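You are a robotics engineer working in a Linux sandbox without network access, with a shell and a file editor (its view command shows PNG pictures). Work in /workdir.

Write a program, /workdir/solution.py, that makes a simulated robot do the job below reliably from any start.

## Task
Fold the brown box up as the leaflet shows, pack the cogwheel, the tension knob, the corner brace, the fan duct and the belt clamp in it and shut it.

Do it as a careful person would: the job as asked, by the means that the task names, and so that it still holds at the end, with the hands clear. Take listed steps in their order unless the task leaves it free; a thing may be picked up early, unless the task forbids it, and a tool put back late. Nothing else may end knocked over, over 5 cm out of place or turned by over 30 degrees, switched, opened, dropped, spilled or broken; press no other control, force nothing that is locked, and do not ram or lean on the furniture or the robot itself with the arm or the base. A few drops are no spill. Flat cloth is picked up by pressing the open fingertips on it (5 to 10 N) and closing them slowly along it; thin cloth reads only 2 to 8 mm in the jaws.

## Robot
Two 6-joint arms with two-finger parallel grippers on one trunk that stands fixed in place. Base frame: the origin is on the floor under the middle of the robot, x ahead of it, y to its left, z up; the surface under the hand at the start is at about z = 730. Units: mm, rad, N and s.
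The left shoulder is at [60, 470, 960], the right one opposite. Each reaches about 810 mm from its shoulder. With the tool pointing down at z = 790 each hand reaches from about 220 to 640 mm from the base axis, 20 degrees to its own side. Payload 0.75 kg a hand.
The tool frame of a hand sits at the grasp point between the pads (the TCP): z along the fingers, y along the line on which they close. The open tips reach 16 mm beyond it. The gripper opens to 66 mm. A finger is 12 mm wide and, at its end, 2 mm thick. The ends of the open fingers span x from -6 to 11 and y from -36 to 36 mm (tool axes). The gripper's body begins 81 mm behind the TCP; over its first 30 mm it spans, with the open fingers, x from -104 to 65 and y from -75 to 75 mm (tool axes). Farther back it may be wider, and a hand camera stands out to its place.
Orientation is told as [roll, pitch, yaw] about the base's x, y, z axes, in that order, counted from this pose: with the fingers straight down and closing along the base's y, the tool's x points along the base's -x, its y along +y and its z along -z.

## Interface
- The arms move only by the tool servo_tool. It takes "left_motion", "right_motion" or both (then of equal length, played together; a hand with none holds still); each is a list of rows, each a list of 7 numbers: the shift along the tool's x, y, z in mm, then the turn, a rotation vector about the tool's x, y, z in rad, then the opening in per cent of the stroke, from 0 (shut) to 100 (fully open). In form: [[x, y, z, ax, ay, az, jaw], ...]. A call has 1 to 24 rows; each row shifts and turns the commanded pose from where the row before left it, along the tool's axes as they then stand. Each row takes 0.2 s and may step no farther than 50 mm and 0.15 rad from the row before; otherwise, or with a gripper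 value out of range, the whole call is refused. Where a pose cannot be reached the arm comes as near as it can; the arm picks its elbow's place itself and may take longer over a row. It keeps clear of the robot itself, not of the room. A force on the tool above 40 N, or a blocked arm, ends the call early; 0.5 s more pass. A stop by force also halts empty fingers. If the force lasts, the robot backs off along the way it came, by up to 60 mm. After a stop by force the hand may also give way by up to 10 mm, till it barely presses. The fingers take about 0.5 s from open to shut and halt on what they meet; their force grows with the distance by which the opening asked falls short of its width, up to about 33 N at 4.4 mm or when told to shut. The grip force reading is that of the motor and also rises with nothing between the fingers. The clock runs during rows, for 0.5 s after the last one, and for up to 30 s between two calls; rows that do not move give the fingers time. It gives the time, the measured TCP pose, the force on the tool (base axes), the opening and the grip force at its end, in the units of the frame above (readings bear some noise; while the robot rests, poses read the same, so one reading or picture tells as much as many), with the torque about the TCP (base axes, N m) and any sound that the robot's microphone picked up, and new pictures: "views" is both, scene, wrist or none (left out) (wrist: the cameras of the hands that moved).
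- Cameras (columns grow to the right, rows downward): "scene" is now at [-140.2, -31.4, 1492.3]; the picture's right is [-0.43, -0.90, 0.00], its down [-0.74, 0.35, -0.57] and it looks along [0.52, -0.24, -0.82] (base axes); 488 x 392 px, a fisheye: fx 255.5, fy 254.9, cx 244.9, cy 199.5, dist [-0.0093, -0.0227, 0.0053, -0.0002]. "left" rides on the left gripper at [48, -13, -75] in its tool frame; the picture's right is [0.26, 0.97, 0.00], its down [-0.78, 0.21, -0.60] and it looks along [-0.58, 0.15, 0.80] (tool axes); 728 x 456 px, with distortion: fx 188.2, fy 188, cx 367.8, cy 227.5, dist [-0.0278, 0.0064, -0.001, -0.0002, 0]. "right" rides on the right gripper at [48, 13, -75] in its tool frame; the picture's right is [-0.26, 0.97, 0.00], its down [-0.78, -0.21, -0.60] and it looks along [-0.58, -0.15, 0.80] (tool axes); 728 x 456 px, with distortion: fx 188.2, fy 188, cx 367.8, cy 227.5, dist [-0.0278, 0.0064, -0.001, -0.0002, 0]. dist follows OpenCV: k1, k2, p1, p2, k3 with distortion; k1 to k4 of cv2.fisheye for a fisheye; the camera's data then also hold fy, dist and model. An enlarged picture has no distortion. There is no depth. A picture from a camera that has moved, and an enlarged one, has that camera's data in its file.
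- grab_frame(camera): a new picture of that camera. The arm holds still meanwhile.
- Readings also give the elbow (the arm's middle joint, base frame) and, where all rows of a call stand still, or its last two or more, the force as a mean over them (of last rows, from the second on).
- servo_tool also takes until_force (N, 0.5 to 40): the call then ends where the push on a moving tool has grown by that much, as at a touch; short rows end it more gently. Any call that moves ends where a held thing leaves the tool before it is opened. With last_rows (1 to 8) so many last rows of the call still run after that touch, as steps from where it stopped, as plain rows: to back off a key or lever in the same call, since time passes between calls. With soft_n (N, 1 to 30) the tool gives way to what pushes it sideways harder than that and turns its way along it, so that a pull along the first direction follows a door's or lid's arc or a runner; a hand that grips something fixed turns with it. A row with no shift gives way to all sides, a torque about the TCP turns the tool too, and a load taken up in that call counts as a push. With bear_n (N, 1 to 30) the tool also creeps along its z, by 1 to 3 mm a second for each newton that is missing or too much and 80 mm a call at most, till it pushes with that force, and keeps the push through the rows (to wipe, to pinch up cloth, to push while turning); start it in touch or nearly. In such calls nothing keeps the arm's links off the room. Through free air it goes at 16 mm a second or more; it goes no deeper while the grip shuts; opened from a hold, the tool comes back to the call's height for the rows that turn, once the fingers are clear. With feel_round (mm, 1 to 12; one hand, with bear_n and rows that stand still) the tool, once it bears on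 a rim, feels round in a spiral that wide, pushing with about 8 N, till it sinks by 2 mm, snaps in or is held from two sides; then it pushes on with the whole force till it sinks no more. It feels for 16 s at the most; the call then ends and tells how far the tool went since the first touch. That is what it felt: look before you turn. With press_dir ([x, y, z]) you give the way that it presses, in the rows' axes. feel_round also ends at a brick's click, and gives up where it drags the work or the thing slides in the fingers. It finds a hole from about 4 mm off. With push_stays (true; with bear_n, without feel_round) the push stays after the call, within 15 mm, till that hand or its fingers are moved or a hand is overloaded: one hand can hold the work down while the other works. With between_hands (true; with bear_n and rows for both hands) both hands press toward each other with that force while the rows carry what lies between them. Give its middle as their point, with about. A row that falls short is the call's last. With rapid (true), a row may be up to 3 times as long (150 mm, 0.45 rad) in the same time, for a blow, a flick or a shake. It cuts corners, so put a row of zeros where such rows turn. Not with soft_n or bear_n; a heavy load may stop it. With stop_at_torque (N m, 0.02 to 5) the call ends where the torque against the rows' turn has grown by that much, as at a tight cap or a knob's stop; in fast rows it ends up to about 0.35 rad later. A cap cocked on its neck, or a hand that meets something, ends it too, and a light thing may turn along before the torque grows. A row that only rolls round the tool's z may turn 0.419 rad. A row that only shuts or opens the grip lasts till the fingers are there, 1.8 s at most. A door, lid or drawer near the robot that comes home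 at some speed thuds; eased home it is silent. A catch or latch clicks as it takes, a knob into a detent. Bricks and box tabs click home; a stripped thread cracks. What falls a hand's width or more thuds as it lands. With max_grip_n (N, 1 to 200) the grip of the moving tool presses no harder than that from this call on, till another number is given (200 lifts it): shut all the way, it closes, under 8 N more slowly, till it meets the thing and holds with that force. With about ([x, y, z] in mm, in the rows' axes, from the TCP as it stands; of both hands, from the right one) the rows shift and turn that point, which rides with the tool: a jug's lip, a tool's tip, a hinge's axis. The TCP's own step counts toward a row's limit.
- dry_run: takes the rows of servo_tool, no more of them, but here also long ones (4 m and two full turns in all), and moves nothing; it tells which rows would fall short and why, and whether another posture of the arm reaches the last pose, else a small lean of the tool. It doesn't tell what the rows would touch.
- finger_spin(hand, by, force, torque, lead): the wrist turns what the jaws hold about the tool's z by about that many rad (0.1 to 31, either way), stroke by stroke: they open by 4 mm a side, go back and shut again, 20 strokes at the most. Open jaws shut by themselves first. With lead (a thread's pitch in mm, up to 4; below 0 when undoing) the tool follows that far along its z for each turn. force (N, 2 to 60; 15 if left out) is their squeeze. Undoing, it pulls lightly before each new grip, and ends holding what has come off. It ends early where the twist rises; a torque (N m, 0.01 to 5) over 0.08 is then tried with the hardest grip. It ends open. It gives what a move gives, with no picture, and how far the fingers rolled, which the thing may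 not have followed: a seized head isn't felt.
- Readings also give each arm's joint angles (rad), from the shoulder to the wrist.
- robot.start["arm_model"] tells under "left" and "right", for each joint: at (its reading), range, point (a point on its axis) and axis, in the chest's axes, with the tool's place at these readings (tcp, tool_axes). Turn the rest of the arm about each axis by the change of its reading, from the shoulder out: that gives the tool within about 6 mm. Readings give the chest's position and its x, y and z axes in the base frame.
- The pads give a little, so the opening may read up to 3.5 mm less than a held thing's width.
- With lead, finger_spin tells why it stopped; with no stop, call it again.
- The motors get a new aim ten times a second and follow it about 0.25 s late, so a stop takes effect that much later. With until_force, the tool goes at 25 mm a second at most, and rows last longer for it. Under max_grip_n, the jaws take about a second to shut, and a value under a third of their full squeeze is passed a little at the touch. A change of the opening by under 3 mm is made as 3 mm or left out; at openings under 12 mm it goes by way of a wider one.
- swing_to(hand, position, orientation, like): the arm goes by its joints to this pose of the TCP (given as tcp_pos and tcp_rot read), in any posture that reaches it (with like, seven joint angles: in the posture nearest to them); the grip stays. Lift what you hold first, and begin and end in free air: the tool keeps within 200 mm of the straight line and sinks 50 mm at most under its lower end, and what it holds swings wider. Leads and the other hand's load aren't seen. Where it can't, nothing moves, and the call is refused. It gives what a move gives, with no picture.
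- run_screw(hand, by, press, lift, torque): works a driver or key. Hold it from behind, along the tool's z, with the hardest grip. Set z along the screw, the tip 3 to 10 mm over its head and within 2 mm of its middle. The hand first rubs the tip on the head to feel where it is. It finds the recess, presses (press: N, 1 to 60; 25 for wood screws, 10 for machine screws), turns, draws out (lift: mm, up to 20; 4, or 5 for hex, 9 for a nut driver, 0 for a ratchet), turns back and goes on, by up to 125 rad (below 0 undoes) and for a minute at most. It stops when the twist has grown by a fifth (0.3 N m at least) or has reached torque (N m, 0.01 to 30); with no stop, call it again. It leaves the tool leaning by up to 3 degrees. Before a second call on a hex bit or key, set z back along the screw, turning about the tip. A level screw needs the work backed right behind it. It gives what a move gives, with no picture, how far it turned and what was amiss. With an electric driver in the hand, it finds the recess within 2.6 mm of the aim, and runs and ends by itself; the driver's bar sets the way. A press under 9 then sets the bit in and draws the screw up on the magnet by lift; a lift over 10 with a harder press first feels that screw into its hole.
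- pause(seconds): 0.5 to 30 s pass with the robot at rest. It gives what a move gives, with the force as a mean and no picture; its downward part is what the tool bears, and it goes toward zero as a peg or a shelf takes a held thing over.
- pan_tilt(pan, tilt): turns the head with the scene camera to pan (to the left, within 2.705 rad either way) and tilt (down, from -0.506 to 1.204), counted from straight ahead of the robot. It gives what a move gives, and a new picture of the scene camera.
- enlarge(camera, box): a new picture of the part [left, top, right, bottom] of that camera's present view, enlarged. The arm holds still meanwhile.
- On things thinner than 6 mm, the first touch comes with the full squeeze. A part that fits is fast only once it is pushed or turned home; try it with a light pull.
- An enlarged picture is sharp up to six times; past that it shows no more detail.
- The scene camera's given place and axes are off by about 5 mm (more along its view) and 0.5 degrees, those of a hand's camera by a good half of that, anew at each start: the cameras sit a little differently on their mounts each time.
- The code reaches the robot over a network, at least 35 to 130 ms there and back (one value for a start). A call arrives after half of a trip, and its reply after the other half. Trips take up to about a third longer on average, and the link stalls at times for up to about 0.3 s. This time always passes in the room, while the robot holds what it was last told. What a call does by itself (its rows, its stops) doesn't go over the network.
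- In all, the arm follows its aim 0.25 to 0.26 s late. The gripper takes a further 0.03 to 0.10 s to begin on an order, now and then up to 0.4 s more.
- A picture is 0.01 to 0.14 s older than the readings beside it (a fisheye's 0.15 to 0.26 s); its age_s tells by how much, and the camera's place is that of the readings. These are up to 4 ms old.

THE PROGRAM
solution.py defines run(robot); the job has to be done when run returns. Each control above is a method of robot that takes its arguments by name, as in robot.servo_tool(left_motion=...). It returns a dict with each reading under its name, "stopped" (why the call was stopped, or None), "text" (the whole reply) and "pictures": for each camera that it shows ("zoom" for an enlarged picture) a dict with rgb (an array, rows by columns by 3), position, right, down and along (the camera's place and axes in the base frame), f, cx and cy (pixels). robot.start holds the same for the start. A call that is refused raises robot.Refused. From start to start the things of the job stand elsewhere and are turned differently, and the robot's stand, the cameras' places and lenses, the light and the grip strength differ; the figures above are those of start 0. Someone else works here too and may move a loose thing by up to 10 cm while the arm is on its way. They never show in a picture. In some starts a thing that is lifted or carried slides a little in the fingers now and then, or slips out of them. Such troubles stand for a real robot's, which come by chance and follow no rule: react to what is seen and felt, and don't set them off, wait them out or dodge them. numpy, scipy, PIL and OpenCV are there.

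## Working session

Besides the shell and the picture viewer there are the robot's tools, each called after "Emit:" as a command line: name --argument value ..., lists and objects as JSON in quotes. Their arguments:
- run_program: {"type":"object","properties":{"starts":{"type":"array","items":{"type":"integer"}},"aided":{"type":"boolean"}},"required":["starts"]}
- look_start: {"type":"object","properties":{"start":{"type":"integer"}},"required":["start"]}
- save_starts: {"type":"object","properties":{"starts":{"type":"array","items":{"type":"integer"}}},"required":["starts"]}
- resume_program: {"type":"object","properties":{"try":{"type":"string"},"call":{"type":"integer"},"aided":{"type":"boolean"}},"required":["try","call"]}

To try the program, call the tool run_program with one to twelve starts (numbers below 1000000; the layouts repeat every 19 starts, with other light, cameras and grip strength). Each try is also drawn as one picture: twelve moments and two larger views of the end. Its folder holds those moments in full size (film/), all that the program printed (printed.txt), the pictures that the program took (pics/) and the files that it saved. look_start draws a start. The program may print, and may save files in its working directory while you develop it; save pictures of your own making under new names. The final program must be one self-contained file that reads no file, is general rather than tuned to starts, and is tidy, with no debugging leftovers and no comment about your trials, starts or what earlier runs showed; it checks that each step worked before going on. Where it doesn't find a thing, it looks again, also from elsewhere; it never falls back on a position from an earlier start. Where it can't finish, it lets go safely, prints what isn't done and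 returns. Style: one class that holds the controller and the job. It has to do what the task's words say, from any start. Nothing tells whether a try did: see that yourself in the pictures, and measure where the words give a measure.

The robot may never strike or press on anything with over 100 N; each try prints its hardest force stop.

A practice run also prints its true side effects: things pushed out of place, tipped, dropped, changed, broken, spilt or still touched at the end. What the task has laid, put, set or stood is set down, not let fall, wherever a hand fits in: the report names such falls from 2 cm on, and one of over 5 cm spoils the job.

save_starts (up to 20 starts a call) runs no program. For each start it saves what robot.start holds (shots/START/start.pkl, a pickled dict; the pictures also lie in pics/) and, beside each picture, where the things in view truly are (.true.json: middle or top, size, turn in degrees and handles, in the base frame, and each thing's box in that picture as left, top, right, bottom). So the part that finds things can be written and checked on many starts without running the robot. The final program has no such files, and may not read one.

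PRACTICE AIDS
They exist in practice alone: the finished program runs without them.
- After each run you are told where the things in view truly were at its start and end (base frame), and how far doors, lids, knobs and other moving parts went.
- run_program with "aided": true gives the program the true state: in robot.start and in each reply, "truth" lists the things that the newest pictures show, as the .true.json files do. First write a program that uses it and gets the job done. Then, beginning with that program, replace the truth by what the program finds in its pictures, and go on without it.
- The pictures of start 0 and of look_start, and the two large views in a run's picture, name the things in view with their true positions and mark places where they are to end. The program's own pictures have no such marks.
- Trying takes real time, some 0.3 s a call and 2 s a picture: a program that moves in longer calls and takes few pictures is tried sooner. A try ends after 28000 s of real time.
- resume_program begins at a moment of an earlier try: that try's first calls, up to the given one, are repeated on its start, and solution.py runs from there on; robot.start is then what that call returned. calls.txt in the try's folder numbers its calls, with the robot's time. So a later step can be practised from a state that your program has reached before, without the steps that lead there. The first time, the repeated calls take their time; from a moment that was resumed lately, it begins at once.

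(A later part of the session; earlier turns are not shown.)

```bash
cd /workdir; cat src/ctl.py; cat src/job.py
```

```text
class BoxPacker:
    """The controller of both arms and the job."""

    def __init__(self, robot):
        self.robot = robot
        self.now = robot.start
        self.rng = np.random.default_rng(0)
        self.errors = {h: np.zeros(18) for h in HANDS}     # joint zeros, camera mount, arm mount
        self.scene_error = np.eye(4)
        self.aim = {h: self.joints(h) for h in HANDS}      # joint readings wanted
        self.sent = {}                                     # tool poses commanded
        self.unsure = set()                                # hands whose command a stop has reset
        self.way = {h: np.zeros(6) for h in HANDS}         # the way each joint last moved, -1 to 1
        self.gap = {h: STROKE for h in HANDS}
        self.grip = {h: 200 for h in HANDS}
        self.push = {h: np.zeros(3) for h in HANDS}        # the force that each fingertip is to exert
        self.plain = dict(robot.start["pictures"])         # an unenlarged picture of each camera
        self.in_tool = {h: self.camera_in_tool(h, self.plain[h]) for h in HANDS}
        self.clicks = 0
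        self.box = np.eye(4)
        self.angles = dict.fromkeys(PANELS, 0.0)
        self.leeway = 0                                    # how much farther out than usual the box has to stand
        self.parts = {}                                    # name: (pose, grips)
        self.stowed = {}                                   # name: where the part lies in the box
        self.missed = []                                   # tool poses at which a part could not be picked up
        self.clutter = np.zeros((0, 3))                    # (x, y, colour) of all that lies on the table
        self.others = np.zeros((0, 3))                     # the same of the things that aren't part of the job

    # ---- the arms

    def joints(self, hand):
        return np.array(self.now[hand + "_joint angles"], float)[[0, 1, 3, 4, 5, 6]]

    def mount(self, hand):
        e = self.errors[hand]
        return frame(p=e[12:15]) @ about(shoulder(hand), e[15:])

    def pose_at(self, hand, q):
        """Where the tool truly is at these joint readings."""
        return self.mount(hand) @ chain(hand, q + self.errors[hand][:6])[0]

    def pose(self, hand):
        return self.pose_at(hand, self.joints(hand))

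    def joints_for(self, hand, T, like=vec(0, 0, 0, 0, 1, 0)):
        """The joint readings at which the tool truly is at T, or None if the arm can't get there."""
        zeros = self.errors[hand][:6]
        q = solve_joints(hand, np.linalg.inv(self.mount(hand)) @ T, like)
        if q is None or (q - zeros < JOINT_LOW + 0.03).any() or (q - zeros > JOINT_HIGH - 0.03).any():
            return None
        return q - zeros

    def command(self, hand, q, way):
        """The pose to ask for so that the soft joints, moving that way, come to rest at q."""
        load = gravity(hand, q)
        sag = vec(0, 0.005 + 0.0028 * load[1], 0.005, 0.0115 * load[3] - 0.001, 0.0128 * load[4], 0)
        friction = vec(0.0025, 0.0087 + 0.0014 * abs(load[1]), 0.0076, 0.0015, 0.002, 0.0025)
        return chain(hand, q - sag + way * friction)[0]

    def strained(self, hand, q, push):
        """The joint angles to aim for so that the fingertips, held at q, exert that force."""
        T, axes, at = chain(hand, q)
        return q + np.cross(axes, apply(T, Z * TIP) - at) @ push / 1000 / JOINT_STIFFNESS

    def swing(self, hand, q):
        """Goes to q through free air; this also tells for certain what pose is commanded."""
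        self.way[hand] = np.clip((q - self.joints(hand)) / 0.01, -1, 1)
        T = self.command(hand, q, self.way[hand])
        angles = Rotation.from_matrix(T[:3, :3] @ DOWN).as_euler("xyz")
        self.now = self.robot.swing_to(hand=hand, position=T[:3, 3].tolist(), orientation=angles.tolist(),
                                       like=np.insert(q, 2, 0).tolist())
        self.aim[hand], self.sent[hand], self.push[hand] = q, T, np.zeros(3)
        self.unsure.discard(hand)

    def play(self, tracks, grip=200, **options):
        """Plays {hand: [(joints, gap, push), ...]}, one entry for each 0.2 s, squeezing with `grip` N at most."""
        if any(self.grip[h] != grip for h in tracks):
            options["max_grip_n"] = grip
            self.grip.update(dict.fromkeys(tracks, grip))
        count = max(map(len, tracks.values()))
        rows = {h: [] for h in tracks}
        for i in range(count):
            steps, parts = {}, 1
            for h, track in tracks.items():
                q, gap, push = track[min(i, len(track) - 1)]
                goal = self.strained(h, q, push)
                self.way[h] = np.clip(self.way[h] + (goal - self.strained(h, self.aim[h], self.push[h])) / 0.002, -1, 1)
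                T = self.command(h, goal, self.way[h] * max(0, 1 - np.linalg.norm(push) / 10))
                step = np.linalg.inv(self.sent[h]) @ T
                parts = max(parts, int(np.linalg.norm(step[:3, 3]) / 49) + 1,
                            int(np.linalg.norm(rotvec(step[:3, :3])) / 0.148) + 1)
                steps[h] = step
                self.aim[h], self.sent[h], self.gap[h], self.push[h] = q, T, gap, push
            for h, step in steps.items():
                for k in range(parts):
                    part = np.linalg.inv(blend(np.eye(4), step, k / parts)) @ blend(np.eye(4), step, (k + 1) / parts)
                    rows[h].append([*part[:3, 3].tolist(), *rotvec(part[:3, :3]).tolist(),
                                    float(np.clip(100 * self.gap[h] / STROKE, 0, 100))])
        total = len(next(iter(rows.values())))
        for first in range(0, total, 24):
            self.now = self.robot.servo_tool(**{h + "_motion": r[first:first + 24] for h, r in rows.items()}, **options)
            self.clicks += self.now["text"].partition("heard:")[2].partition("\n")[0].count("click")
            if self.now["stopped"] or "out of reach" in self.now["text"]:
                for h in HANDS:
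                    self.aim[h], self.way[h], self.push[h] = self.joints(h), np.zeros(6), np.zeros(3)
                    self.sent[h] = self.command(h, self.aim[h], self.way[h])
                    self.unsure.add(h)
                raise Stopped(self.now["stopped"] or self.now["text"])
            if any(self.push[h].any() and (self.pose_at(h, self.aim[h]) - self.pose(h))[2, 3] > 8 for h in HANDS if h not in tracks):
                raise Stopped("the box has slid from under the hand that held it")

    def track(self, hand, waypoints, speed):
        """Joint steps along straight lines through [(pose, gap[, push]), ...] at `speed` mm/s."""
        q, gap, push = self.aim[hand], self.gap[hand], self.push[hand]
        T, steps = self.pose_at(hand, q), []
        for goal, new_gap, *force in waypoints:
            new_gap, new_push = gap if new_gap is None else new_gap, force[0] if force else np.zeros(3)
            length = max(np.linalg.norm(goal[:3, 3] - T[:3, 3]), abs(new_gap - gap) / 2,
                         np.linalg.norm(new_push - push) * speed / 40,
                         np.linalg.norm(rotvec(T[:3, :3].T @ goal[:3, :3])) * max(80, speed * 1.5))
            n = max(1, int(np.ceil(length / (0.2 * speed) - 0.05)))
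            for i in range(1, n + 1):
                last, q = q, self.joints_for(hand, blend(T, goal, i / n), q)
                if q is None:
                    raise Stopped(f"the {hand} arm does not reach")
                parts = int(abs(q - last).max() / 0.2) + 1
                steps += [(last + (q - last) * k / parts, new_gap and gap + (new_gap - gap) * i / n, push + (new_push - push) * i / n)
                          for k in range(1, parts + 1)]
            T, gap, push = goal, new_gap, new_push
        return steps

    def move(self, hand, waypoints, speed=150, rest=0, **options):
        steps = self.track(hand, waypoints, speed)
        self.play({hand: steps + steps[-1:] * rest}, **options)

    def over_lid(self, hand, q):
        """The joint angles q or, if the raised lid is in the hand's way there, those of a pose above it."""
        T, edges = self.pose_at(hand, q), self.outline(self.box)
        x, y, z = (edges[edges[:, 2] > TABLE + 70] - apply(T, Z * TIP)).T
        lift = max(z + 30 - 1.2 * np.maximum(np.hypot(x, y) - 55, 0), default=0)
        higher = self.joints_for(hand, raised(T, lift), q) if lift > 0 else None
        return q if higher is None else higher

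    def travel(self, hand, T, gap=None, **options):
        """Goes to T by turning the joints evenly."""
        if hand in self.unsure:
            with suppress(self.robot.Refused):
                self.swing(hand, self.aim[hand])
        start, goal = self.aim[hand], self.joints_for(hand, T)
        if goal is None:
            raise Stopped(f"the {hand} arm does not reach")
        poses = [chain(hand, start + (goal - start) * s)[0] for s in np.linspace(0, 1, 9)]
        n = int(8 * max(max(np.linalg.norm(a[:3, 3] - b[:3, 3]) / 42, np.linalg.norm(rotvec(a[:3, :3].T @ b[:3, :3])) / 0.135)
                        for a, b in zip(poses, poses[1:]))) + 1
        path = [self.over_lid(hand, start + (goal - start) * i / n) for i in range(1, n)] + [goal] * 2
        self.play({hand: [(q, self.gap[hand] if gap is None else gap, np.zeros(3)) for q in path]}, **options)
        if np.linalg.norm((self.pose(hand) - T)[:3, 3]) > 9:
            self.swing(hand, goal)

    def park_pose(self, hand):
        return frame(DOWN, (330, -400 * SIDE[hand], 1030))

    def park(self, hands=HANDS):
        """Lifts the hands clear of the box and takes them out of the scene camera's view."""
        for hand in hands:
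            T = self.pose_at(hand, self.aim[hand])
            if np.linalg.norm(T[:3, 3] - self.park_pose(hand)[:3, 3]) > 40:
                for height in np.arange(TABLE + 110 - T[2, 3], 10, -20):
                    if self.joints_for(hand, raised(T, height)) is not None:
                        self.move(hand, [(raised(T, height), None)])
                        break
                self.travel(hand, self.park_pose(hand), STROKE)

    def strain_of(self, hand, poses, wrist=0.4, floor=8):
        """How awkward a path is for the arm: near its limits or a straight wrist, near the table or what stands round it."""
        q, cost = vec(0, 0, 0, 0, 1, 0), 0
        for T in poses:
            last, q = q, self.joints_for(hand, T, q)
            if q is None or (T is not poses[0] and abs(q - last).max() > 2.2):
                return np.inf
            x, _, z = apply(T, HAND_HULL).T
            joints = 8 * max(wrist - q[4], 0) + 8 * max(0.6 - q[2], 0) + 4 * max(abs(q[5]) - 2.5, 0) + 0.03 * abs(q[5])
            room = max(np.minimum(PLATE_EDGE - x, PLATE_TOP - z).max(), TABLE + floor - z.min(), 0)
            leaflet = max((x - 0.7 * (z - TABLE)).max() - LEAFLET_FOOT, 0)
            cost = max(cost, joints + 0.2 * room + 0.003 * leaflet)
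        return cost

    def easiest(self, hand, path, tilts=(0, 10, -10, 20, -20, 30, -30), wrist=0.4):
        """The style (half roll of the hand, tilt about its closing line) in which path(style) suits the arm best."""
        styles = [(flip, tilt * DEG) for tilt in tilts for flip in (1, -1)]
        costs = [self.strain_of(hand, path(style), wrist) + abs(style[1]) for style in styles]
        if min(costs) == np.inf:
            raise Stopped(f"the {hand} arm does not reach")
        return styles[np.argmin(costs)]

    def back_off(self, hand):
        """Lets go of whatever the fingers hold and draws them out; if that fails, first away from the other hand."""
        self.gap[hand] = gap = min(max(self.now[hand + "_width"] + 6, 16), STROKE)
        for aside in (0, 0, 60):
            T = frame(p=-aside * SIDE[hand] * Y) @ self.pose(hand) @ frame(p=-6 * Z)
            with suppress(Stopped, self.robot.Refused):
                self.move(hand, [(T, gap), (raised(T, 35) @ frame(p=-24 * Z), gap)], 80)
                return

    def attempt(self, step, *args):
        """Runs a step and tells whether it ran to its end; if not, the hands let go."""
        try:
            step(*args)
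            return True
        except (Stopped, self.robot.Refused) as reason:
            cramped, far = "robot's body" in str(reason), "does not reach" in str(reason)
            self.leeway = np.clip(self.leeway + 20 * (cramped - far), -20, 40)
            for hand in HANDS:
                if self.pose(hand)[2, 3] < TABLE + 250:
                    self.back_off(hand)
            return False

    # ---- the job

    def away_from(self, pose):
        """How far the ends of the box are from where they would be at that pose."""
        return np.linalg.norm(apply(self.box - pose, [(0, 130, 0), (0, -215, 0)]), axis=1).max()

    def bring_to(self, spot, name):
        """Slides the box to the spot unless it stands there, and looks at the named panel."""
        goal = on_table(spot[0] + self.leeway, spot[1])
        for _ in range(10):
            view = self.glance(name)
            if self.away_from(goal) < 22:
                if self.examine(view, name):
                    return
            elif not self.clear_way(goal):
                self.attempt(self.shift, goal)
        raise Unfinished("the box could not be slid to where the arms reach it")

    def raise_flap(self, name, spot, peak, enough):
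        """Folds a flap upright: levers it till the fingers can take it, then bends it over so that it stays."""
        bends = starts = 0
        for _ in range(28):
            if spot:
                self.bring_to(spot, name)
            else:
                self.look(name)
            if self.angle(name) > (enough - 4 * max(bends - 1, 0)) * DEG:
                return
            if not spot and 11 * DEG < self.angle(name) < 60 * DEG and apply(self.box, (0, -55, 0))[0] < 280:
                self.attempt(self.draw, name)                        # levering shoves the blank toward the table's edge
            elif self.angle(name) < 27 * DEG:
                flat = self.angle(name) < 7 * DEG                    # after a slip, every other try is firmer
                self.attempt(self.lever, name, 75 * DEG, flat and starts % 2 == 1)
                starts += flat
            else:
                self.attempt(self.stand_up, name, min(peak + 5 * bends, 145 if "side" in name else 160) * DEG)
                bends += 1
        raise Unfinished(f"the {name} panel is not folded")

    def fold_ear(self, name):
        turns = 0
        for _ in range(10):
            self.bring_to(EAR_SPOT, name)
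            if self.angle(name) > (80 - 3 * np.clip(turns - 1, 0, 4)) * DEG:
                return
            turns += self.attempt(self.turn_ear, name, min(154 + 3 * turns, 160) * DEG)
        raise Unfinished(f"the {name} panel is not folded")

    def fold_front(self):
        """Raises the front wall, rolls the inner wall over the ears and presses its tabs home."""
        presses = starts = 0
        for _ in range(28):
            spot = FRONT_SPOT if self.angle("front") > 33 * DEG else INNER_SPOT
            self.bring_to(spot, "inner")
            front, fold = self.angle("front") / DEG, self.angle("inner") / DEG
            if front > 78 and fold > 140:
                if self.clicks >= 2 and presses or presses >= 3:
                    return
                self.attempt(self.press, 77, 49, 28)
                presses += 1
            elif front > 33 and spot == INNER_SPOT:
                continue
            elif front > 33 and fold < 48:
                self.attempt(self.bend_top)
            elif front > 33:
                self.clicks = presses = 0
                self.attempt(self.roll_front)
            elif self.on_inner(front * DEG, fold * DEG, 176)[1] > 4.5:
                self.attempt(self.lift_front)
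                self.angles["front"] = 50 * DEG
            else:
                self.attempt(self.lever, "inner", 44 * DEG, starts % 3 == 2)
                starts += 1
        raise Unfinished("the front wall is not folded")

    def fold_back(self):
        for _ in range(5):
            self.bring_to(BACK_SPOT, "back")
            if self.angle("back") > 26 * DEG:
                return
            self.attempt(self.raise_back)
        raise Unfinished("the back wall is not raised")

    def shut(self):
        """Shuts the lid, till it hides the parts and lies level."""
        for _ in range(10):
            if len(self.seen_inside(self.glance("lid"))) > 1:
                self.angles["lid"] = min(self.angles["lid"], 130 * DEG - self.angles["back"])
                self.bring_to(PACKING_SPOT, "open lid")
            else:
                self.look("lid")
            fold = (self.angle("back") + self.angle("lid")) / DEG
            if fold > 175:
                return
            if fold > 168:
                self.attempt(self.press, 50, 49, 8)
            else:
                self.attempt(self.close_lid)
        raise Unfinished("the lid is not shut")

    def steps(self):
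        return [("finding the box", self.prepare),
                ("clearing the box's way", lambda: self.clear_way(on_table(*NEAR_EDGE_SPOT))),
                ("the far side", lambda: self.raise_flap("side+", None, 145, 78)),
                ("the near side", lambda: self.raise_flap("side-", NEAR_EDGE_SPOT, 145, 78)),
                ("the front ears", lambda: [self.fold_ear("front ear" + s) for s in "+-"]),
                ("the back ears", lambda: [self.fold_ear("back ear" + s) for s in "+-"]),
                ("the front wall", self.fold_front),
                ("the far wing", lambda: self.raise_flap("wing+", WING_SPOT, 152, 87)),
                ("the near wing", lambda: self.raise_flap("wing-", NEAR_EDGE_SPOT, 155, 87)),
                ("the tuck flap", lambda: self.raise_flap("flap", NEAR_EDGE_SPOT, 126, 66)),
                ("the back wall", self.fold_back),
                ("packing", self.pack),
                ("shutting the lid", self.shut),
                ("taking the hands away", self.park)]

    def run(self):
        """Takes the steps in their order; one that is cut short begins again with a look."""
        steps = self.steps()
        for k, (_, step) in enumerate(steps):
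            self.leeway = 0
            try:
                if not any(self.attempt(step) for _ in range(3)):
                    raise Unfinished("the arms were stopped again and again")
            except Unfinished as reason:
                print(f"Not done, as {reason}: {', '.join(name for name, _ in steps[k:])}.")
                self.attempt(self.park)
                return
        print("The box is folded, packed and shut.")
```

```bash
cd /workdir; cat src/parts.py; cat src/dev2.py; cat lg lgs; cat src/x36.py src/x38.py
```

```text
    # ---- the parts

    def find_part(self, name, view, grid, colours):
        """The pose and the grips of a part in a view, or None; one that has toppled is taken as a block."""
        eye, number = view[1][:3, 3], list(PARTS).index(name)
        others = cKDTree(self.others[self.others[:, 2] == number, :2])
        outlines = [o for o in blobs(colours == number, grid, 300) if others.query((o.min(0) + o.max(0)) / 2)[0] > 10]
        fits = [fit_part(np.array(PARTS[name][1]), outline, view) for outline in outlines]
        if fits and min(f[0] for f in fits) < 2.6:
            return min(fits, key=by_score)[1], PARTS[name][2]
        for outline in outlines if len(self.others) else []:
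            centre, size, yaw = cv2.minAreaRect(np.float32(eye[:2] + (outline - eye[:2]) * (1 - 9 / (eye[2] - TABLE))))
            if 28 < max(size) < 75:
                return on_table(*centre, yaw * DEG), [(0, 0, a, w) for a, w in zip((0, 90), size) if w < max(min(size) + 8, 45)]
        return None

    def survey(self):
        """Finds the parts that aren't packed yet, and all else that lies on the table."""
        grid, self.parts = table_grid((130, -420), (780, 460), 1.0, 0), {}
        for k, view in enumerate(self.views_of([vec(x, y, TABLE) for x in (190, 700) for y in (-280, 380)])):
            colours = colour_map(view, grid, sheen=0.25 * (k > 0))
            if k == 0:
                things = cv2.morphologyEx(np.uint8(colours != 5), cv2.MORPH_OPEN, np.ones((7, 7)))[::4, ::4] > 0
                self.clutter = np.c_[grid[::4, ::4][things][:, :2], colours[::4, ::4][things]]
            found = {name: self.find_part(name, view, grid, colours) for name in PARTS if name not in {**self.parts, **self.stowed}}
            self.parts.update({name: part for name, part in found.items() if part})
            if all(found.values()):
                break
        if not len(self.others) and len(self.parts) == len(PARTS):
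            apart = cKDTree([pose[:2, 3] for pose, _ in self.parts.values()]).query(self.clutter[:, :2])[0] > 45
            self.others = self.clutter[apart]

    def outline(self, box):
        """Points along the edges of all panels, with the box standing at that pose."""
        frames, points = panel_frames(self.angles), []
        for name, (_, _, _, corners) in PANELS.items():
            corners = apply(box @ frames[name], [(x, y, 0) for x, y in corners])
            points += list(np.linspace(corners, np.roll(corners, 1, axis=0), 12))
        return np.concatenate(points)

    def room(self, name):
        """Tells for points on the table how far the nearest thing other than this part is."""
        own = ((self.clutter[:, 2] == list(PARTS).index(name))
               & (np.linalg.norm(self.clutter[:, :2] - self.parts[name][0][:2, 3], axis=1) < 50))
        walls = self.outline(self.box)
        tree = cKDTree(np.r_[self.clutter[~own, :2], walls[walls[:, 2] > TABLE + 8, :2]])
        return lambda points: tree.query(np.asarray(points)[..., :2])[0]

    def misses(self, name):
        """The tool poses at which picking up has failed where this part lies."""
        return [T for T in self.missed if np.linalg.norm((T - self.parts[name][0])[:2, 3]) < 35]

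    def plan_carry(self, name, spots, headings, lean):
        """The best hand, grip, width and end pose for taking a part to one of the spots [(cost, point), ...].

        The closing line ends along one of the headings; the hand leans by the same angle at both ends."""
        (part, grips), room, picks = self.parts[name], self.room(name), {}
        for hand, (x, y, heading, width), flip, tilt in product(HANDS, grips, (1, -1), range(-lean, lean + 1, 10)):
            closing = turn(Z * heading * DEG) @ X
            fingers = [vec(x, y, 0) + closing * k * (width / 2 + d) for k in (1, -1) for d in (6, 13)]
            grip = tool_pose(vec(x, y, 5), -Z, closing, (flip, tilt * DEG))
            T = part @ grip
            farther = frame(p=12 * unit(T[:3, 3] - shoulder(hand))) @ T
            cost = (self.strain_of(hand, [farther, T, raised(T, 80)], floor=30) + abs(tilt) * DEG
                    + 0.1 * max(12 - room(apply(part, fingers)).min(), 0) + 0.02 * (width - grips[0][3])
                    + 2 * sum(np.linalg.norm(rotvec(T[:3, :3].T @ miss[:3, :3])) < 25 * DEG for miss in self.misses(name)))
            picks.setdefault((hand, abs(tilt)), []).append((cost, hand, grip, width, heading * DEG))
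        picks = sorted((pick for group in picks.values() for pick in sorted(group, key=by_score)[:4]), key=by_score)
        best, plan = 8, None
        for (cost, hand, grip, width, heading), (price, point), end in product(picks, sorted(spots, key=by_score), headings):
            if cost + price < best:
                T = frame(turn(Z * (end - heading)), point) @ grip
                total = cost + price + self.strain_of(hand, [T, raised(T, 80)], floor=30)
                if total < best:
                    best, plan = total, (hand, grip, width, T)
        return plan

    def carry(self, name, hand, grip, width, end):
        """Takes a close look at a part, picks it up and sets it down with the tool at `end`."""
        part, grips = self.parts[name]
        gap = min(width + 16, STROKE)
        self.travel(hand, raised(part @ grip, 80), STROKE)
        view = self.view(hand, apply(part, prism(across((50, -50), (50, 50)), 18)))
        grid = table_grid(part[:2, 3] - 70, part[:2, 3] + 70, 0.5, 0)
        seen = self.find_part(name, view, grid, colour_map(view, grid, sheen=0.5))
        if not seen or np.linalg.norm(seen[0][:2, 3] - part[:2, 3]) > 25:
            raise Stopped(f"the {name} has moved")
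        wanted = (part @ grip)[:3, 1]
        x, y, heading, width = max(seen[1], key=lambda g: abs(seen[0][:3, :3] @ turn(Z * g[2] * DEG)[:, 0] @ wanted))
        closing = seen[0][:3, :3] @ turn(Z * heading * DEG)[:, 0]
        twist = np.arcsin(np.cross(wanted, closing * np.sign(closing @ wanted))[2])
        T = about(apply(part @ grip, Z * TIP), Z * twist) @ part @ grip
        T[:2, 3] += (apply(seen[0], (x, y, 0)) - apply(T, Z * TIP))[:2]
        self.move(hand, [(raised(T, 40), gap)], 100)
        self.move(hand, [(T, gap)], 50, rest=1)
        self.move(hand, [(T, 0)], rest=6, grip=PART_GRIP)
        if self.now[hand + "_width"] < min(width - 12, 12):
            raise Stopped(f"the {name} is not in the fingers")
        self.move(hand, [(raised(T, 80), 0)], 100, grip=PART_GRIP)
        try:
            self.travel(hand, raised(end, 80), 0, grip=PART_GRIP)
        except (Stopped, self.robot.Refused):
            if self.now[hand + "_width"] < min(width - 12, 12):
                raise
            self.travel(hand, raised(T, 80), 0, grip=PART_GRIP)          # the way is barred: the part goes back
            end = T
        self.move(hand, [(raised(end, 15), 0)], 100, grip=PART_GRIP)
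        self.move(hand, [(end, 0)], 40, rest=1, grip=PART_GRIP)
        gap = min(self.now[hand + "_width"] + 10, STROKE)
        self.move(hand, [(end, gap), (end, gap), (raised(end, 80), gap)], 100)

    def fetch(self, name, hand, grip, width, end):
        if not self.attempt(self.carry, name, hand, grip, width, end):
            self.missed.append(self.parts[name][0] @ grip)

    def set_aside(self, name, zone):
        """Takes a part to a free spot outside the zone, within easy reach of an arm."""
        points = table_grid((260, -200), (620, 300), 20, 0).reshape(-1, 3)
        room = self.room(name)(points)
        reach = np.min([np.linalg.norm((points - shoulder(h))[:, :2], axis=1) for h in HANDS], axis=0)
        costs = (0.03 * np.maximum(75 - room, 0) + 0.01 * np.maximum(reach - 540, 0)
                 + 0.004 * np.clip(160 - points[:, 1], 0, 150) + 0.002 * np.maximum(points[:, 1] - 200, 0))
        spots = [(c, p) for p, c, r in zip(points, costs, room) if r > 42 and depth_in(zone, p) < -55]
        plan = self.plan_carry(name, spots, np.arange(12) * 30 * DEG, 50)
        if not plan:
            raise Unfinished(f"the {name} is out of reach")
        self.fetch(name, *plan)

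    def zone(self, goal):
        """The ground that the box covers on its way to `goal`, with room for a finger before its front."""
        points = np.r_[self.outline(self.box), self.outline(goal)]
        if self.angles["front"] < 30 * DEG and self.angles["front ear+"] > 45 * DEG:
            points = np.r_[points, apply(goal, [(0, 225, 0)])]
        return cv2.convexHull(np.float32(points[:, :2]))

    def clear_way(self, goal):
        """Sets aside the parts that lie in the box's way; tells whether there were any."""
        zone = self.zone(goal)
        for tries in range(18):
            self.survey()
            in_way = [name for name, (pose, _) in self.parts.items()
                      if depth_in(zone, pose[:3, 3]) > -40 and not self.inside(pose[:3, 3])]
            if not in_way:
                return tries > 0
            self.set_aside(min(in_way, key=lambda name: (len(self.misses(name)), -self.parts[name][0][1, 3])), zone)
        raise Unfinished("the parts could not be cleared from the box's way")

    def inside(self, point):
        """Whether a point lies between the walls of the folded box."""
        x, y, _ = apply(np.linalg.inv(self.box), point)
        return self.angles["front"] > 80 * DEG and abs(x) < 80 and abs(y) < 75

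    def seen_inside(self, view):
        """Where the parts lie that a view shows in the box."""
        grid = table_grid(self.box[:2, 3] - 130, self.box[:2, 3] + 130, 1.0, 15)
        colours = colour_map(view, grid, sheen=0.5)
        centres = [(name, vec(*cv2.minAreaRect(np.float32(outline))[0], TABLE))
                   for number, name in enumerate(PARTS) for outline in blobs(colours == number, grid, 200)]
        return {name: centre for name, centre in centres if self.inside(centre)}

    def look_inside(self):
        """Looks into the box from above and notes where the parts in it lie."""
        hand = self.overlook(self.box[:3, 3] - 78 * self.box[:3, 1], -self.box[:3, 1], (-10,), 300)
        self.stowed = self.seen_inside(self.view(hand, apply(self.box, prism(across((90, -85), (90, 85)), 48))))

    def pack(self):
        for _ in range(24):
            self.leeway = 0
            self.bring_to(PACKING_SPOT, "base")
            self.look_inside()
            if len(self.stowed) < len(PARTS):
                self.survey()
                self.stowed.update({name: pose[:3, 3] for name, (pose, _) in self.parts.items() if self.inside(pose[:3, 3])})
            missing = [name for name in PARTS if name not in self.stowed]
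            if not missing:
                return
            loose = [name for name in missing if name in self.parts]
            if not loose:
                continue
            name = min(loose, key=lambda name: (len(self.misses(name)), self.parts[name][0][1, 3]))
            places = [apply(self.box, (x, y, CARD + 0.5)) for x, y in PLACES_IN_BOX]
            spots = [(0.02 * k + 0.1 * sum(max(46 - np.linalg.norm((p - q)[:2]), 0) for q in self.stowed.values()), p)
                     for k, p in enumerate(places)]
            yaw = rotvec(self.box[:3, :3])[2]
            plan = len(self.misses(name)) % 3 < 2 and self.plan_carry(name, spots, (yaw + np.pi / 2, yaw - np.pi / 2), 20)
            if plan:
                self.fetch(name, *plan)
            else:
                self.set_aside(name, self.zone(self.box))            # to where it is easier to reach
        raise Unfinished(f"the box lacks the {', the '.join(missing)}")

import pickle, os, time, sys, traceback
np.set_printoptions(precision=1, suppress=True, linewidth=220)
TN={'left side':'side+','right side':'side-','left front ear':'front ear+','right front ear':'front ear-','left back ear':'back ear+','right back ear':'back ear-','front wall':'front','wall top':'top','inner wall':'inner','back wall':'back','lid':'lid','left lid wing':'wing+','right lid wing':'wing-','lid flap':'flap'}
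TRUST=False; TRACE=False; CHUNK=6; ZMAX=300; FULL=0; OFF=np.zeros(2)
sys.stdout=open('log.txt','w',buffering=1)
class Spy:
    def __init__(s,robot,n0=0): s.r=robot; s.start=robot.start; s.Refused=robot.Refused; s.n=n0; s.truth={}; s.note(robot.start)
    def note(s,r):
        s.fresh={t['name']:t for t in (r.get('truth') or [])}; s.truth.update(s.fresh)
    def __getattr__(s,name):
        def f(**k):
            try: r=getattr(s.r,name)(**k)
            except s.Refused as e: s.n+=1; print('   !! refused',s.n,name,e); raise
            s.n+=1; s.note(r)
            if r.get('stopped'): print('   !!',s.n,name,r['stopped'][:110])
            elif name=='servo_tool':
                extra=[l[:150] for l in r['text'].split('\n') if not l.startswith(('stops so far','clock','left_','right_','chest','head','left joints','right joints'))]
                if extra: print('   ::',s.n,extra)
            return r
        return f
def tbox(tr):
    b=tr['brown box']; return on_table(*(b['centre'][:2]+OFF),np.radians((b['yaw']+360)%360-180))
def tangles(tr):
    A={TN[k[10:]]:v['now']*DEG for k,v in tr.items() if k[10:] in TN}
    if 'lid' in A and 'brown box' in tr and tr['brown box lid']['centre'][2]>740:
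        c=apply(np.linalg.inv(tbox(tr)),np.array(tr['brown box lid']['centre'])+(*OFF,0)); l=A['lid']
        A['back']=np.arctan2(c[2]-1.5,-c[1]-81.5)-np.arctan2(76*np.sin(l),45.5+76*np.cos(l))
    return A
def bstr(B): return f"({B[0,3]:.0f},{B[1,3]:.0f},{rotvec(B[:3,:3])[2]/DEG:.1f})"
AG=[]; _agreement=agreement
def agreement(sight,box,angles,least=0.05):
    r=_agreement(sight,box,angles,least)
    if least==0.05: AG.append(r)
    return r
class Dev(BoxPacker):
    busy=False; QUIET=(); LIMIT=999
    def __init__(s,robot): super().__init__(Spy(robot))
    def save(s,tag):
        d={k:v for k,v in s.__dict__.items() if k not in('robot','LIMIT','QUIET','busy')}; d['_n']=s.robot.n; d['_truth']=s.robot.truth
        d['now']={k:v for k,v in s.now.items() if k!='pictures'}; d['plain']={c:{**p,'rgb':np.zeros(p['rgb'].shape[:2]+(0,))} for c,p in s.plain.items()}
        pickle.dump(d,open(f'st_{tag}.pkl','wb'))
    @classmethod
    def load(c,robot,run,tag):
        d=pickle.load(open(f'/workdir/runs/{run}/st_{tag}.pkl','rb')); s=c.__new__(c); s.robot=Spy(robot,d.pop('_n')); s.robot.truth={**d.pop('_truth'),**s.robot.truth}; s.stowed={}; s.leeway=0; s.missed=[]; s.__dict__.update(d)
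        if os.path.exists(f'/workdir/runs/{run}/st_k1.pkl'): d=pickle.load(open(f'/workdir/runs/{run}/st_k1.pkl','rb')); s.off=d['box'][:2,3]-d['_truth']['brown box']['centre'][:2]
        OFF[:]=getattr(s,'off',0); s.unsure=set(HANDS); return s
    def keep(s,tag,v,**more):
        more['off']=OFF.copy()
        pic=dict(v[0]); f=f'p{s.robot.n:04d}_{tag}'; cv2.imwrite(f+'.png',pic.pop('rgb')[:,:,::-1])
        pickle.dump(dict(view=(pic,v[1]),truth=dict(s.robot.truth),fresh=list(s.robot.fresh),box=s.box,angles=dict(s.angles),**more),open(f+'.pkl','wb'))
    def locate(s,v,name,reach,most):
        if reach<100: s.keep('S_'+name,v)
        r=super().locate(v,name,reach,most); d=np.linalg.norm((r[1]-s.box)[:2,3])
        if r[0]<0.8 or d>35: print(f'   ?? locate {s.robot.n} q {r[0]:.2f} moved {d:.0f} {bstr(r[1])}')
        return r
    def view(s,cam,pts):
        v=super().view(cam,pts); s.lastview=None
        if cam!='scene' and sys._getframe(1).f_code.co_name in('examine','look_inside'): s.keep('W_'+sys._getframe(1).f_locals.get('name','inside'),v)
        return v
    def examine(s,v,name):
        AG.clear(); ok=super().examine(v,name); s.agreements=list(AG); tr=s.robot.truth; ks={'inner':('front','top','inner'),'lid':('back','lid','flap'),'open lid':('back','lid','flap'),'back':('back','lid'),'base':()}.get(name,(name,))
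        t=f"{s.robot.n} t{s.now['clock']:.0f} {name} {bstr(s.box)} {[round(s.angles[k]/DEG) for k in ks]}"
        if 'brown box' in tr:
            E=np.linalg.inv(tbox(tr))@s.box; T=[round(tangles(tr).get(k,0)/DEG) for k in ks]
            if any(abs(a-s.angles[k]/DEG)>3.5 for a,k in zip(T,ks)): t+=f'true{T}'
            if np.linalg.norm(E[:2,3])>3 or abs(rotvec(E[:3,:3])[2])>1.2*DEG: t+=f' err{bstr(E)}'
        if min(s.agreements)<0.6: t+=f' q {[round(100*float(a)) for a in s.agreements]}'
        print(t.replace(', ',',')); return ok
    def find_part(s,name,view,grid,colours):
        r=super().find_part(name,view,grid,colours); t=s.robot.truth.get(name)
        if len(grid)<400:
            s.keep('P_'+name,view); print(f"      {name}: ", 'none' if not r else bstr(r[0])+(' block' if r[1] is not PARTS[name][2] else ''), (t['centre'][:2]+OFF,t['yaw'],t['tilt']) if t else '')
        elif name=='cogwheel': s.keep('V',view)
        return r
    def attempt(s,step,*a):
        s.save(str(s.robot.n)); nm=step.__name__+' '+' '.join(x if isinstance(x,str) else x.__name__ for x in a if isinstance(x,str) or callable(x))
        if step.__name__=='lever' and a[2]: nm=nm+' FIRM'
        if step.__name__=='carry': nm+=f' tilt {np.arccos(-a[2][2,2])/DEG:.0f} w {a[3]:.0f} from {bstr(s.parts[a[0]][0])} to {a[4][:3,3]}'
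        def told(*a):
            try: step(*a)
            except Stopped as e: f=[f for f in traceback.extract_tb(e.__traceback__) if f.name not in ('told','with_floor_held','with_front_held','<lambda>','stand_up')][0]; print('   STOP',f.name,f.line[:60],'' if 'stopped' in str(e) or len(str(e))>90 else e); raise
        s.LIMIT-=1
        if s.LIMIT<0: raise Unfinished('limit')
        print('   >',s.robot.n,nm); s.busy=step.__name__ not in s.QUIET; r=super().attempt(told,*a); s.busy=False; return r
    def play(s,tracks,grip=200,**o):
        if not TRACE or not s.busy: return super().play(tracks,grip,**o)
        n=max(map(len,tracks.values())); low=all(s.pose_at(h,t[-1][0])[2,3]<TABLE+ZMAX for h,t in tracks.items()) and sys._getframe(1).f_code.co_name!='travel' and sys._getframe(2).f_code.co_name not in('pin','back_off','park')
        k=max(1,round(n/CHUNK)) if low else 1
        for i in range(k):
            try: super().play({h:t[i*n//k:(i+1)*n//k] for h,t in tracks.items()},grip,**o,**({'views':'scene'} if low else {}))
            finally:
                for h in tracks if low else ():
                    B=tbox(s.robot.truth); T=np.linalg.inv(B)@s.pose(h); w=s.now[h+'_width']/2; A=tangles(s.robot.truth); r=lambda v:','.join(f'{x:.0f}' for x in v)
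                    a,b=apply(T,[0,w,TIP]),apply(T,[0,-w,TIP]); tips=f'{r(a[1:])}' if abs(a[0]-b[0])>abs(a[1]-b[1]) and not FULL else f'{r(a[1-FULL:])}|{r(b[1-FULL:])}'
                    print(f"     {s.robot.n}{h[0]} {tips} w{2*w:.0f} F{r((B[:3,:3].T@np.array(s.now[h+'_wrist_force']))[1-FULL:])} {bstr(B) if bstr(B)!=getattr(s,'lastB','') else ''}",r(A.get(k,0)/DEG for k in TRACE)); s.lastB=bstr(B)
    def go(s,first=0,last=99):
        try: s.go2(first,last); return True
        except Exception as e: print('FAILED',repr(e),[f'{f.name}:{f.line[:50]}' for f in traceback.extract_tb(e.__traceback__)][-3:])
    def step(s,f):
        def told():
            try: f()
            except (Stopped,s.robot.Refused) as e: print('   STEP STOPPED',repr(e)[:80],[f.name for f in traceback.extract_tb(e.__traceback__)]); raise
        if not any(BoxPacker.attempt(s,told) for _ in range(3)): raise Unfinished('stopped')
    def go2(s,first,last):
        for k,(n,f) in enumerate(s.steps()):
            if first<=k<=last:
                s.leeway=0; s.save(f'k{k}'); print(f'== {k} {n} (call {s.robot.n})'); s.step(f)
                if k==0 and 'brown box' in s.robot.truth: s.off=OFF[:]=(s.box-tbox(s.robot.truth))[:2,3]; print('off',OFF,bstr(s.box))
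        s.robot.grab_frame(camera='scene'); print('END',f'cpu {time.process_time():.0f}',{k:round(v/DEG) for k,v in tangles(s.robot.truth).items()})
#!/usr/bin/env python3
# usage: lg RUN [from_step [to_step]] : compact log
import sys,glob,re,os
for d in sorted(glob.glob(f'/workdir/runs/{sys.argv[1]}*')):
    a=int(sys.argv[2]) if len(sys.argv)>2 else 0; b=int(sys.argv[3]) if len(sys.argv)>3 else 99
    f=d+'/log.txt' if os.path.exists(d+'/log.txt') else d+'/printed.txt'; k=a; out=''
    for l in open(f):
        l=l.rstrip(); m=re.match(r'== (\d+)',l)
        if m: k=int(m[1])
        if a<=k<=b:
            l=re.sub(r'^\d+ t\d+ [a-z ]+[+-]? ','',l) ; l=re.sub(r'(servo_tool )?stopped in row \d+ | \(the readings.*|the force on the tool passed its limit at| stopped in row.*from','',l)
            out+=('\n' if m or l.startswith('     ') else ' ')+l.strip()
    print('#####',os.path.basename(d),out)
#!/bin/bash
# very compact log
./lg "$@" | grep -v "^[a-z ]*:  (.*tilt" | python3 -c "
import sys,re
t=sys.stdin.read()
t=re.sub(r' tilt \d+ w \d+ from [^\]]*\]\n[a-z ]+: +(\(\S+\)|none)( block)? \(array\([^)]*\), *\S+ \S+\)',lambda m:' '+('NONE' if m[1]=='none' else '')+(m[2] or ''),t)
t=re.sub(r'\(\d+,-?\d+,-?\d+\.\d\) \[','[',t); t=re.sub(r'> \d+ ','>',t); t=re.sub(r' \(call \d+\)','',t); t=t.replace(' []','').replace('  ',' ')
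t=re.sub(r'(STOP \w+) [^\[>]*(\[\(.*?in )?',r'\1 ',t); t=re.sub(r'== (\d+) [a-z\x27 ]+',r'\1: ',t)
t=re.sub(r'>lever \S+','>L',t); t=re.sub(r'>stand_up \S+','>U',t); t=re.sub(r'>turn_ear \S+ ear','>E',t); t=t.replace('>shift','>s').replace('>carry ','>c ').replace(' hand):','):')
print(t)
"
class D2(Dev):
    def shut(s):
        global TRACE,CHUNK
        TRACE=('back','lid','flap','wing+','wing-'); CHUNK=999; s.QUIET=('shift','carry')
        try: super().shut()
        finally: TRACE=False
    def lid_slope(s):
        r=super().lid_slope(); print(f'     slope {r:.1f}'); return r
    def tips(s,tag): print(f"{tag}{s.outer_tip()[0]:.0f},{s.outer_tip()[1]:.0f}w{s.now['left_width']:.0f}")
    def squeeze_inner(s,l): s.tips('sw'); super().squeeze_inner(l); s.tips('sq')
    def seat_tabs(s): super().seat_tabs(); s.tips('st')
def run(robot):
    D2(robot).go()
def run(robot):
    global TRACE,CHUNK
    CHUNK=999
    s=Dev.load(robot,'097_start106','370'); s.unsure=set(); TRACE=('front','top','inner'); s.attempt(s.roll_front); s.QUIET=('shift','press'); s.LIMIT=4; s.go(6,6)
```

```bash
cd /workdir; ./lg 102_start126 6 6 | cut -c1-3500; ./lg 102_start128 6 6 | cut -c1-3000;  ./lg 102_start127 6 6 | cut -c1-2000
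```

```text
##### 102_start126 
== 6 the front wall (call 309) > 312 carry corner brace left tilt 0 w 40 from (301,81,138.0) to [493.  192.5 751. ]
corner brace:  (300,81,136.0) (array([298.9,  81. ]), 137.0, 0) > 324 carry cogwheel left tilt 0 w 40 from (434,76,128.0) to [320. 160. 751.]
cogwheel:  (433,76,-22.0) (array([430.9,  76. ]), 86.0, 0) > 338 shift (336,-132,0.6) [0,0,1] > 349 lever inner (336,-146,1.4) [3,0,0]true[0,0,8] > 368 lift_front > 385 carry cogwheel left tilt 0 w 40 from (319,162,-128.0) to [400. 200. 751.]
cogwheel:  (319,162,-98.0) (array([316.9, 161. ]), 32.0, 0) > 399 shift (337,-14,0.4) [49,4,8] > 411 bend_top !! 434 (left hand):  40 N STOP bend_top self.move("left", [self.over_front(tip, np.interp(swept, (20 > 443 shift (337,-14,0.6) [51,85,38]true[52,49,11] > 455 roll_front sw8,15w33 !! 475 (left hand): the held thing left the tool; the commanded pose is now the measured one !! 477 (left hand): the held thing left the tool; the commanded pose is now the measured one !! 479 (left hand): the held thing left the tool; the commanded pose is now the measured one STOP roll_front self.squeeze_inner(self.sweep_inner()) the inner wall does not close (340,-12,0.3) [54,58,41] > 493 roll_front !! 507 (left hand):  40 N STOP roll_front self.squeeze_inner(self.sweep_inner()) (344,-12,0.0) [54,58,41] > 521 roll_front !! 535 (left hand):  40 N STOP roll_front self.squeeze_inner(self.sweep_inner()) (348,-12,-0.1) [54,58,41] > 549 roll_front !! 563 (left hand):  40 N STOP roll_front self.squeeze_inner(self.sweep_inner()) (352,-12,-0.4) [54,58,41] > 577 roll_front !! 591 (left hand):  40 N STOP roll_front self.squeeze_inner(self.sweep_inner()) > 601 shift (338,-12,-0.4) [54,62,37]true[53,57,41] > 613 roll_front !! 627 (left hand):  40 N STOP roll_front self.squeeze_inner(self.sweep_inner())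 (343,-12,-0.9) [54,62,36]true[53,57,41] > 641 roll_front !! 655 (left hand):  40 N STOP roll_front self.squeeze_inner(self.sweep_inner()) (348,-11,-1.0) [55,58,41] > 669 roll_front !! 683 (left hand):  40 N STOP roll_front self.squeeze_inner(self.sweep_inner()) (352,-12,-1.4) [54,58,42] > 697 roll_front !! 711 (left hand):  40 N STOP roll_front self.squeeze_inner(self.sweep_inner()) > 721 shift (340,-12,-0.6) [54,58,41] > 733 roll_front !! 747 (left hand):  40 N STOP roll_front self.squeeze_inner(self.sweep_inner()) (344,-12,-0.9) [54,56,44] > 761 roll_front !! 775 (left hand):  40 N STOP roll_front self.squeeze_inner(self.sweep_inner()) (349,-13,-1.4) [54,58,41] > 789 roll_front !! 803 (left hand):  40 N STOP roll_front self.squeeze_inner(self.sweep_inner()) (353,-13,-1.6) [54,58,41] > 817 roll_front !! 831 (left hand):  40 N STOP roll_front self.squeeze_inner(self.sweep_inner()) > 841 shift (338,-11,-0.6) [54,58,41] > 853 roll_front !! 867 (left hand):  40 N STOP roll_front self.squeeze_inner(self.sweep_inner()) (344,-13,-0.9) [51,72,28]true[53,57,41] > 881 roll_front !! 895 (left hand):  40 N STOP roll_front self.squeeze_inner(self.sweep_inner()) (348,-11,-1.1) [54,58,42] > 909 roll_front !! 923 (left hand):  40 N STOP roll_front self.squeeze_inner(self.sweep_inner()) (352,-11,-1.1) [54,58,42] > 937 roll_front !! 951 (left hand):  40 N STOP roll_front self.squeeze_inner(self.sweep_inner()) > 961 shift (338,-11,-0.6) [54,58,41] > 973 roll_front !! 987 (left hand):  40 N STOP roll_front self.squeeze_inner(self.sweep_inner()) (343,-12,-0.6) [54,58,42] > 1001 roll_front !! 1015 (left hand):  40 N STOP roll_front self.squeeze_inner(self.sweep_inner()) (349,-12,-1.0) [54,58,42] > 1029 roll_front !! 1043 (left hand):  40 N STOP roll_front self.squeeze_inner(self.sweep_inner())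 (353,-12,-1.1) [54,58,41] > 1057 roll_front !! 1071 (left hand):  40 N STOP roll_front self.squeeze_inner(self.sweep_inner()) > 1081 shift (341,-11,-0.6) [55,58,41] > 1093 roll_front !! 1107 (left hand):  40 N STOP roll_front self.squeeze_inner(self.sweep_inner()) (347,-11,-0.7) [54,58,41] > 1121 roll_front !! 1135 (left hand):  40 N STOP roll_front self.squeeze_inner(self.sweep_inner()) (350,-12
##### 102_start128 
== 6 the front wall (call 262) > 265 carry fan duct left tilt 0 w 38 from (380,89,12.0) to [486.9  96.  751. ]
fan duct:  (380,89,10.0) (array([380.7,  88.7]), 11.0, 0) > 279 shift (335,-132,0.3) [0,0,1] > 290 lever inner (335,-143,1.1) [0,0,10] > 309 lift_front > 326 carry corner brace left tilt 0 w 40 from (273,124,156.0) to [453.  212.5 751. ]
corner brace:  (273,125,156.0) (array([273.7, 124.7]), 155.0, 0) > 340 shift (333,-14,0.3) [54,0,1]true[49,1,12] q [77,88,55] > 352 bend_top (330,-13,0.3) [52,85,47]true[53,58,12] > 383 roll_front sw7,14w33 STOP roll_front self.squeeze_inner(self.sweep_inner()) the inner wall does not close (328,-13,-0.4) [52,72,31]true[53,58,43] > 425 roll_front !! 439 (left hand):  40 N STOP roll_front self.squeeze_inner(self.sweep_inner()) (328,-15,-0.7) [51,72,32]true[53,58,43] > 453 roll_front !! 467 (left hand):  40 N STOP roll_front self.squeeze_inner(self.sweep_inner()) (328,-16,-0.7) [52,72,30]true[53,58,43] > 481 roll_front !! 495 (left hand):  40 N STOP roll_front self.squeeze_inner(self.sweep_inner()) (327,-16,-0.9) [53,72,28]true[53,58,41] > 509 roll_front !! 526 (left hand):  40 N STOP roll_front self.squeeze_inner(self.sweep_inner()) (328,-16,-1.4) [52,72,30]true[53,58,42] > 540 roll_front !! 554 (left hand):  40 N STOP roll_front self.squeeze_inner(self.sweep_inner()) (328,-17,-2.0) [52,72,31]true[53,58,43] > 568 roll_front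 !! 582 (left hand):  40 N STOP roll_front self.squeeze_inner(self.sweep_inner()) (330,-18,-2.3) [52,72,27]true[53,58,38] > 596 roll_front !! 610 (left hand):  40 N STOP roll_front self.squeeze_inner(self.sweep_inner()) (330,-21,-2.6) [51,72,32]true[53,58,43] > 624 roll_front !! 638 (left hand):  40 N STOP roll_front self.squeeze_inner(self.sweep_inner()) (330,-22,-2.9) [51,72,29]true[53,58,39] > 652 roll_front !! 672 (left hand):  45 N STOP roll_front self.squeeze_inner(self.sweep_inner()) > 682 shift (334,-10,-0.1) [51,72,30]true[53,58,41] > 694 roll_front !! 708 (left hand):  40 N STOP roll_front self.squeeze_inner(self.sweep_inner()) (334,-10,-0.1) [51,72,28]true[53,58,38] q [96,102,60] > 722 roll_front !! 736 (left hand):  40 N STOP roll_front self.squeeze_inner(self.sweep_inner()) (332,-11,-0.4) [51,72,30]true[53,58,40] > 750 roll_front !! 764 (left hand):  40 N STOP roll_front self.squeeze_inner(self.sweep_inner()) (334,-13,-1.0) [51,72,33]true[53,58,43] > 778 roll_front !! 792 (left hand):  40 N STOP roll_front self.squeeze_inner(self.sweep_inner()) (336,-13,-1.1) [51,72,27]true[53,58,37] > 806 roll_front !! 820 (left hand):  40 N STOP roll_front self.squeeze_inner(self.sweep_inner()) (338,-14,-1.6) [52,72,31]true[53,58,43] > 834 roll_front sw9,49w33 sq-5,46w0 st-2,90w20 (336,-12,-2.3) [51,72,32]true[53,58,43] > 878 roll_front !! 892 (left hand):  40 N STOP roll_front self.squeeze_inner(self.sweep_inner()) (335,-12,-2.6) [54,58,41]true[53,58,36] > 906 roll_front !! 919 (left hand):  48 N STOP roll_front self.squeeze_inner(self.sweep_inner()) (333,-12,-2.9) [54,72,30]true[53,58,43] > 933 roll_front !! 947 (left hand):  40 N STOP roll_front self.squeeze_inner(self.sweep_inner()) (333,-14,-2.9) [52,72,31]true[53,58,43] > 961 roll_front !! 975 (left hand):  40 N STOP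 roll_front self.squeeze_inner(self.sweep_inner()) (335,-16,-3.3) [52,72,31]true[53,58,43] > 989 roll_front !! 1003 (left hand):  40 N STOP roll_front self.squee
##### 102_start127 
== 6 the front wall (call 328) > 331 carry tension knob left tilt 0 w 33 from (408,79,-24.0) to [500. 180. 751.]
tension knob:  (408,83,108.0) (array([405.5,  82.4]), -68.0, 0) > 345 shift (331,-133,0.3) [0,0,1] > 356 lever inner (330,-147,1.1) [5,0,1]true[0,0,10] > 376 lift_front > 393 carry fan duct left tilt 30 w 40 from (400,157,-28.0) to [592.  100.  751.9]
fan duct:  (399,161,-32.0) (array([396.5, 160.4]), -31.0, 0) > 406 carry corner brace left tilt 0 w 40 from (304,136,28.0) to [407.  187.5 751. ]
corner brace:  (302,140,28.0) (array([299.5, 139.4]), 29.0, 0) > 420 shift (333,-12,0.6) [54,4,7]true[49,1,12] q [76,57,61] > 432 bend_top (330,-12,1.0) [54,44,33]true[53,58,13] > 461 roll_front sw8,17w34 !! 493 (left hand):  40 N STOP roll_front self.squeeze_inner(self.sweep_inner()) the inner wall does not close (331,-16,0.6) [94,50,124]true[90,70,108] > 507 press (332,-16,0.6) [93,50,124]true[90,70,107] > 518 press (331,-16,0.7) [93,50,124]true[90,70,107] > 529 press (332,-16,0.6) [93,50,124]true[90,70,107] q [85,54,84]
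```

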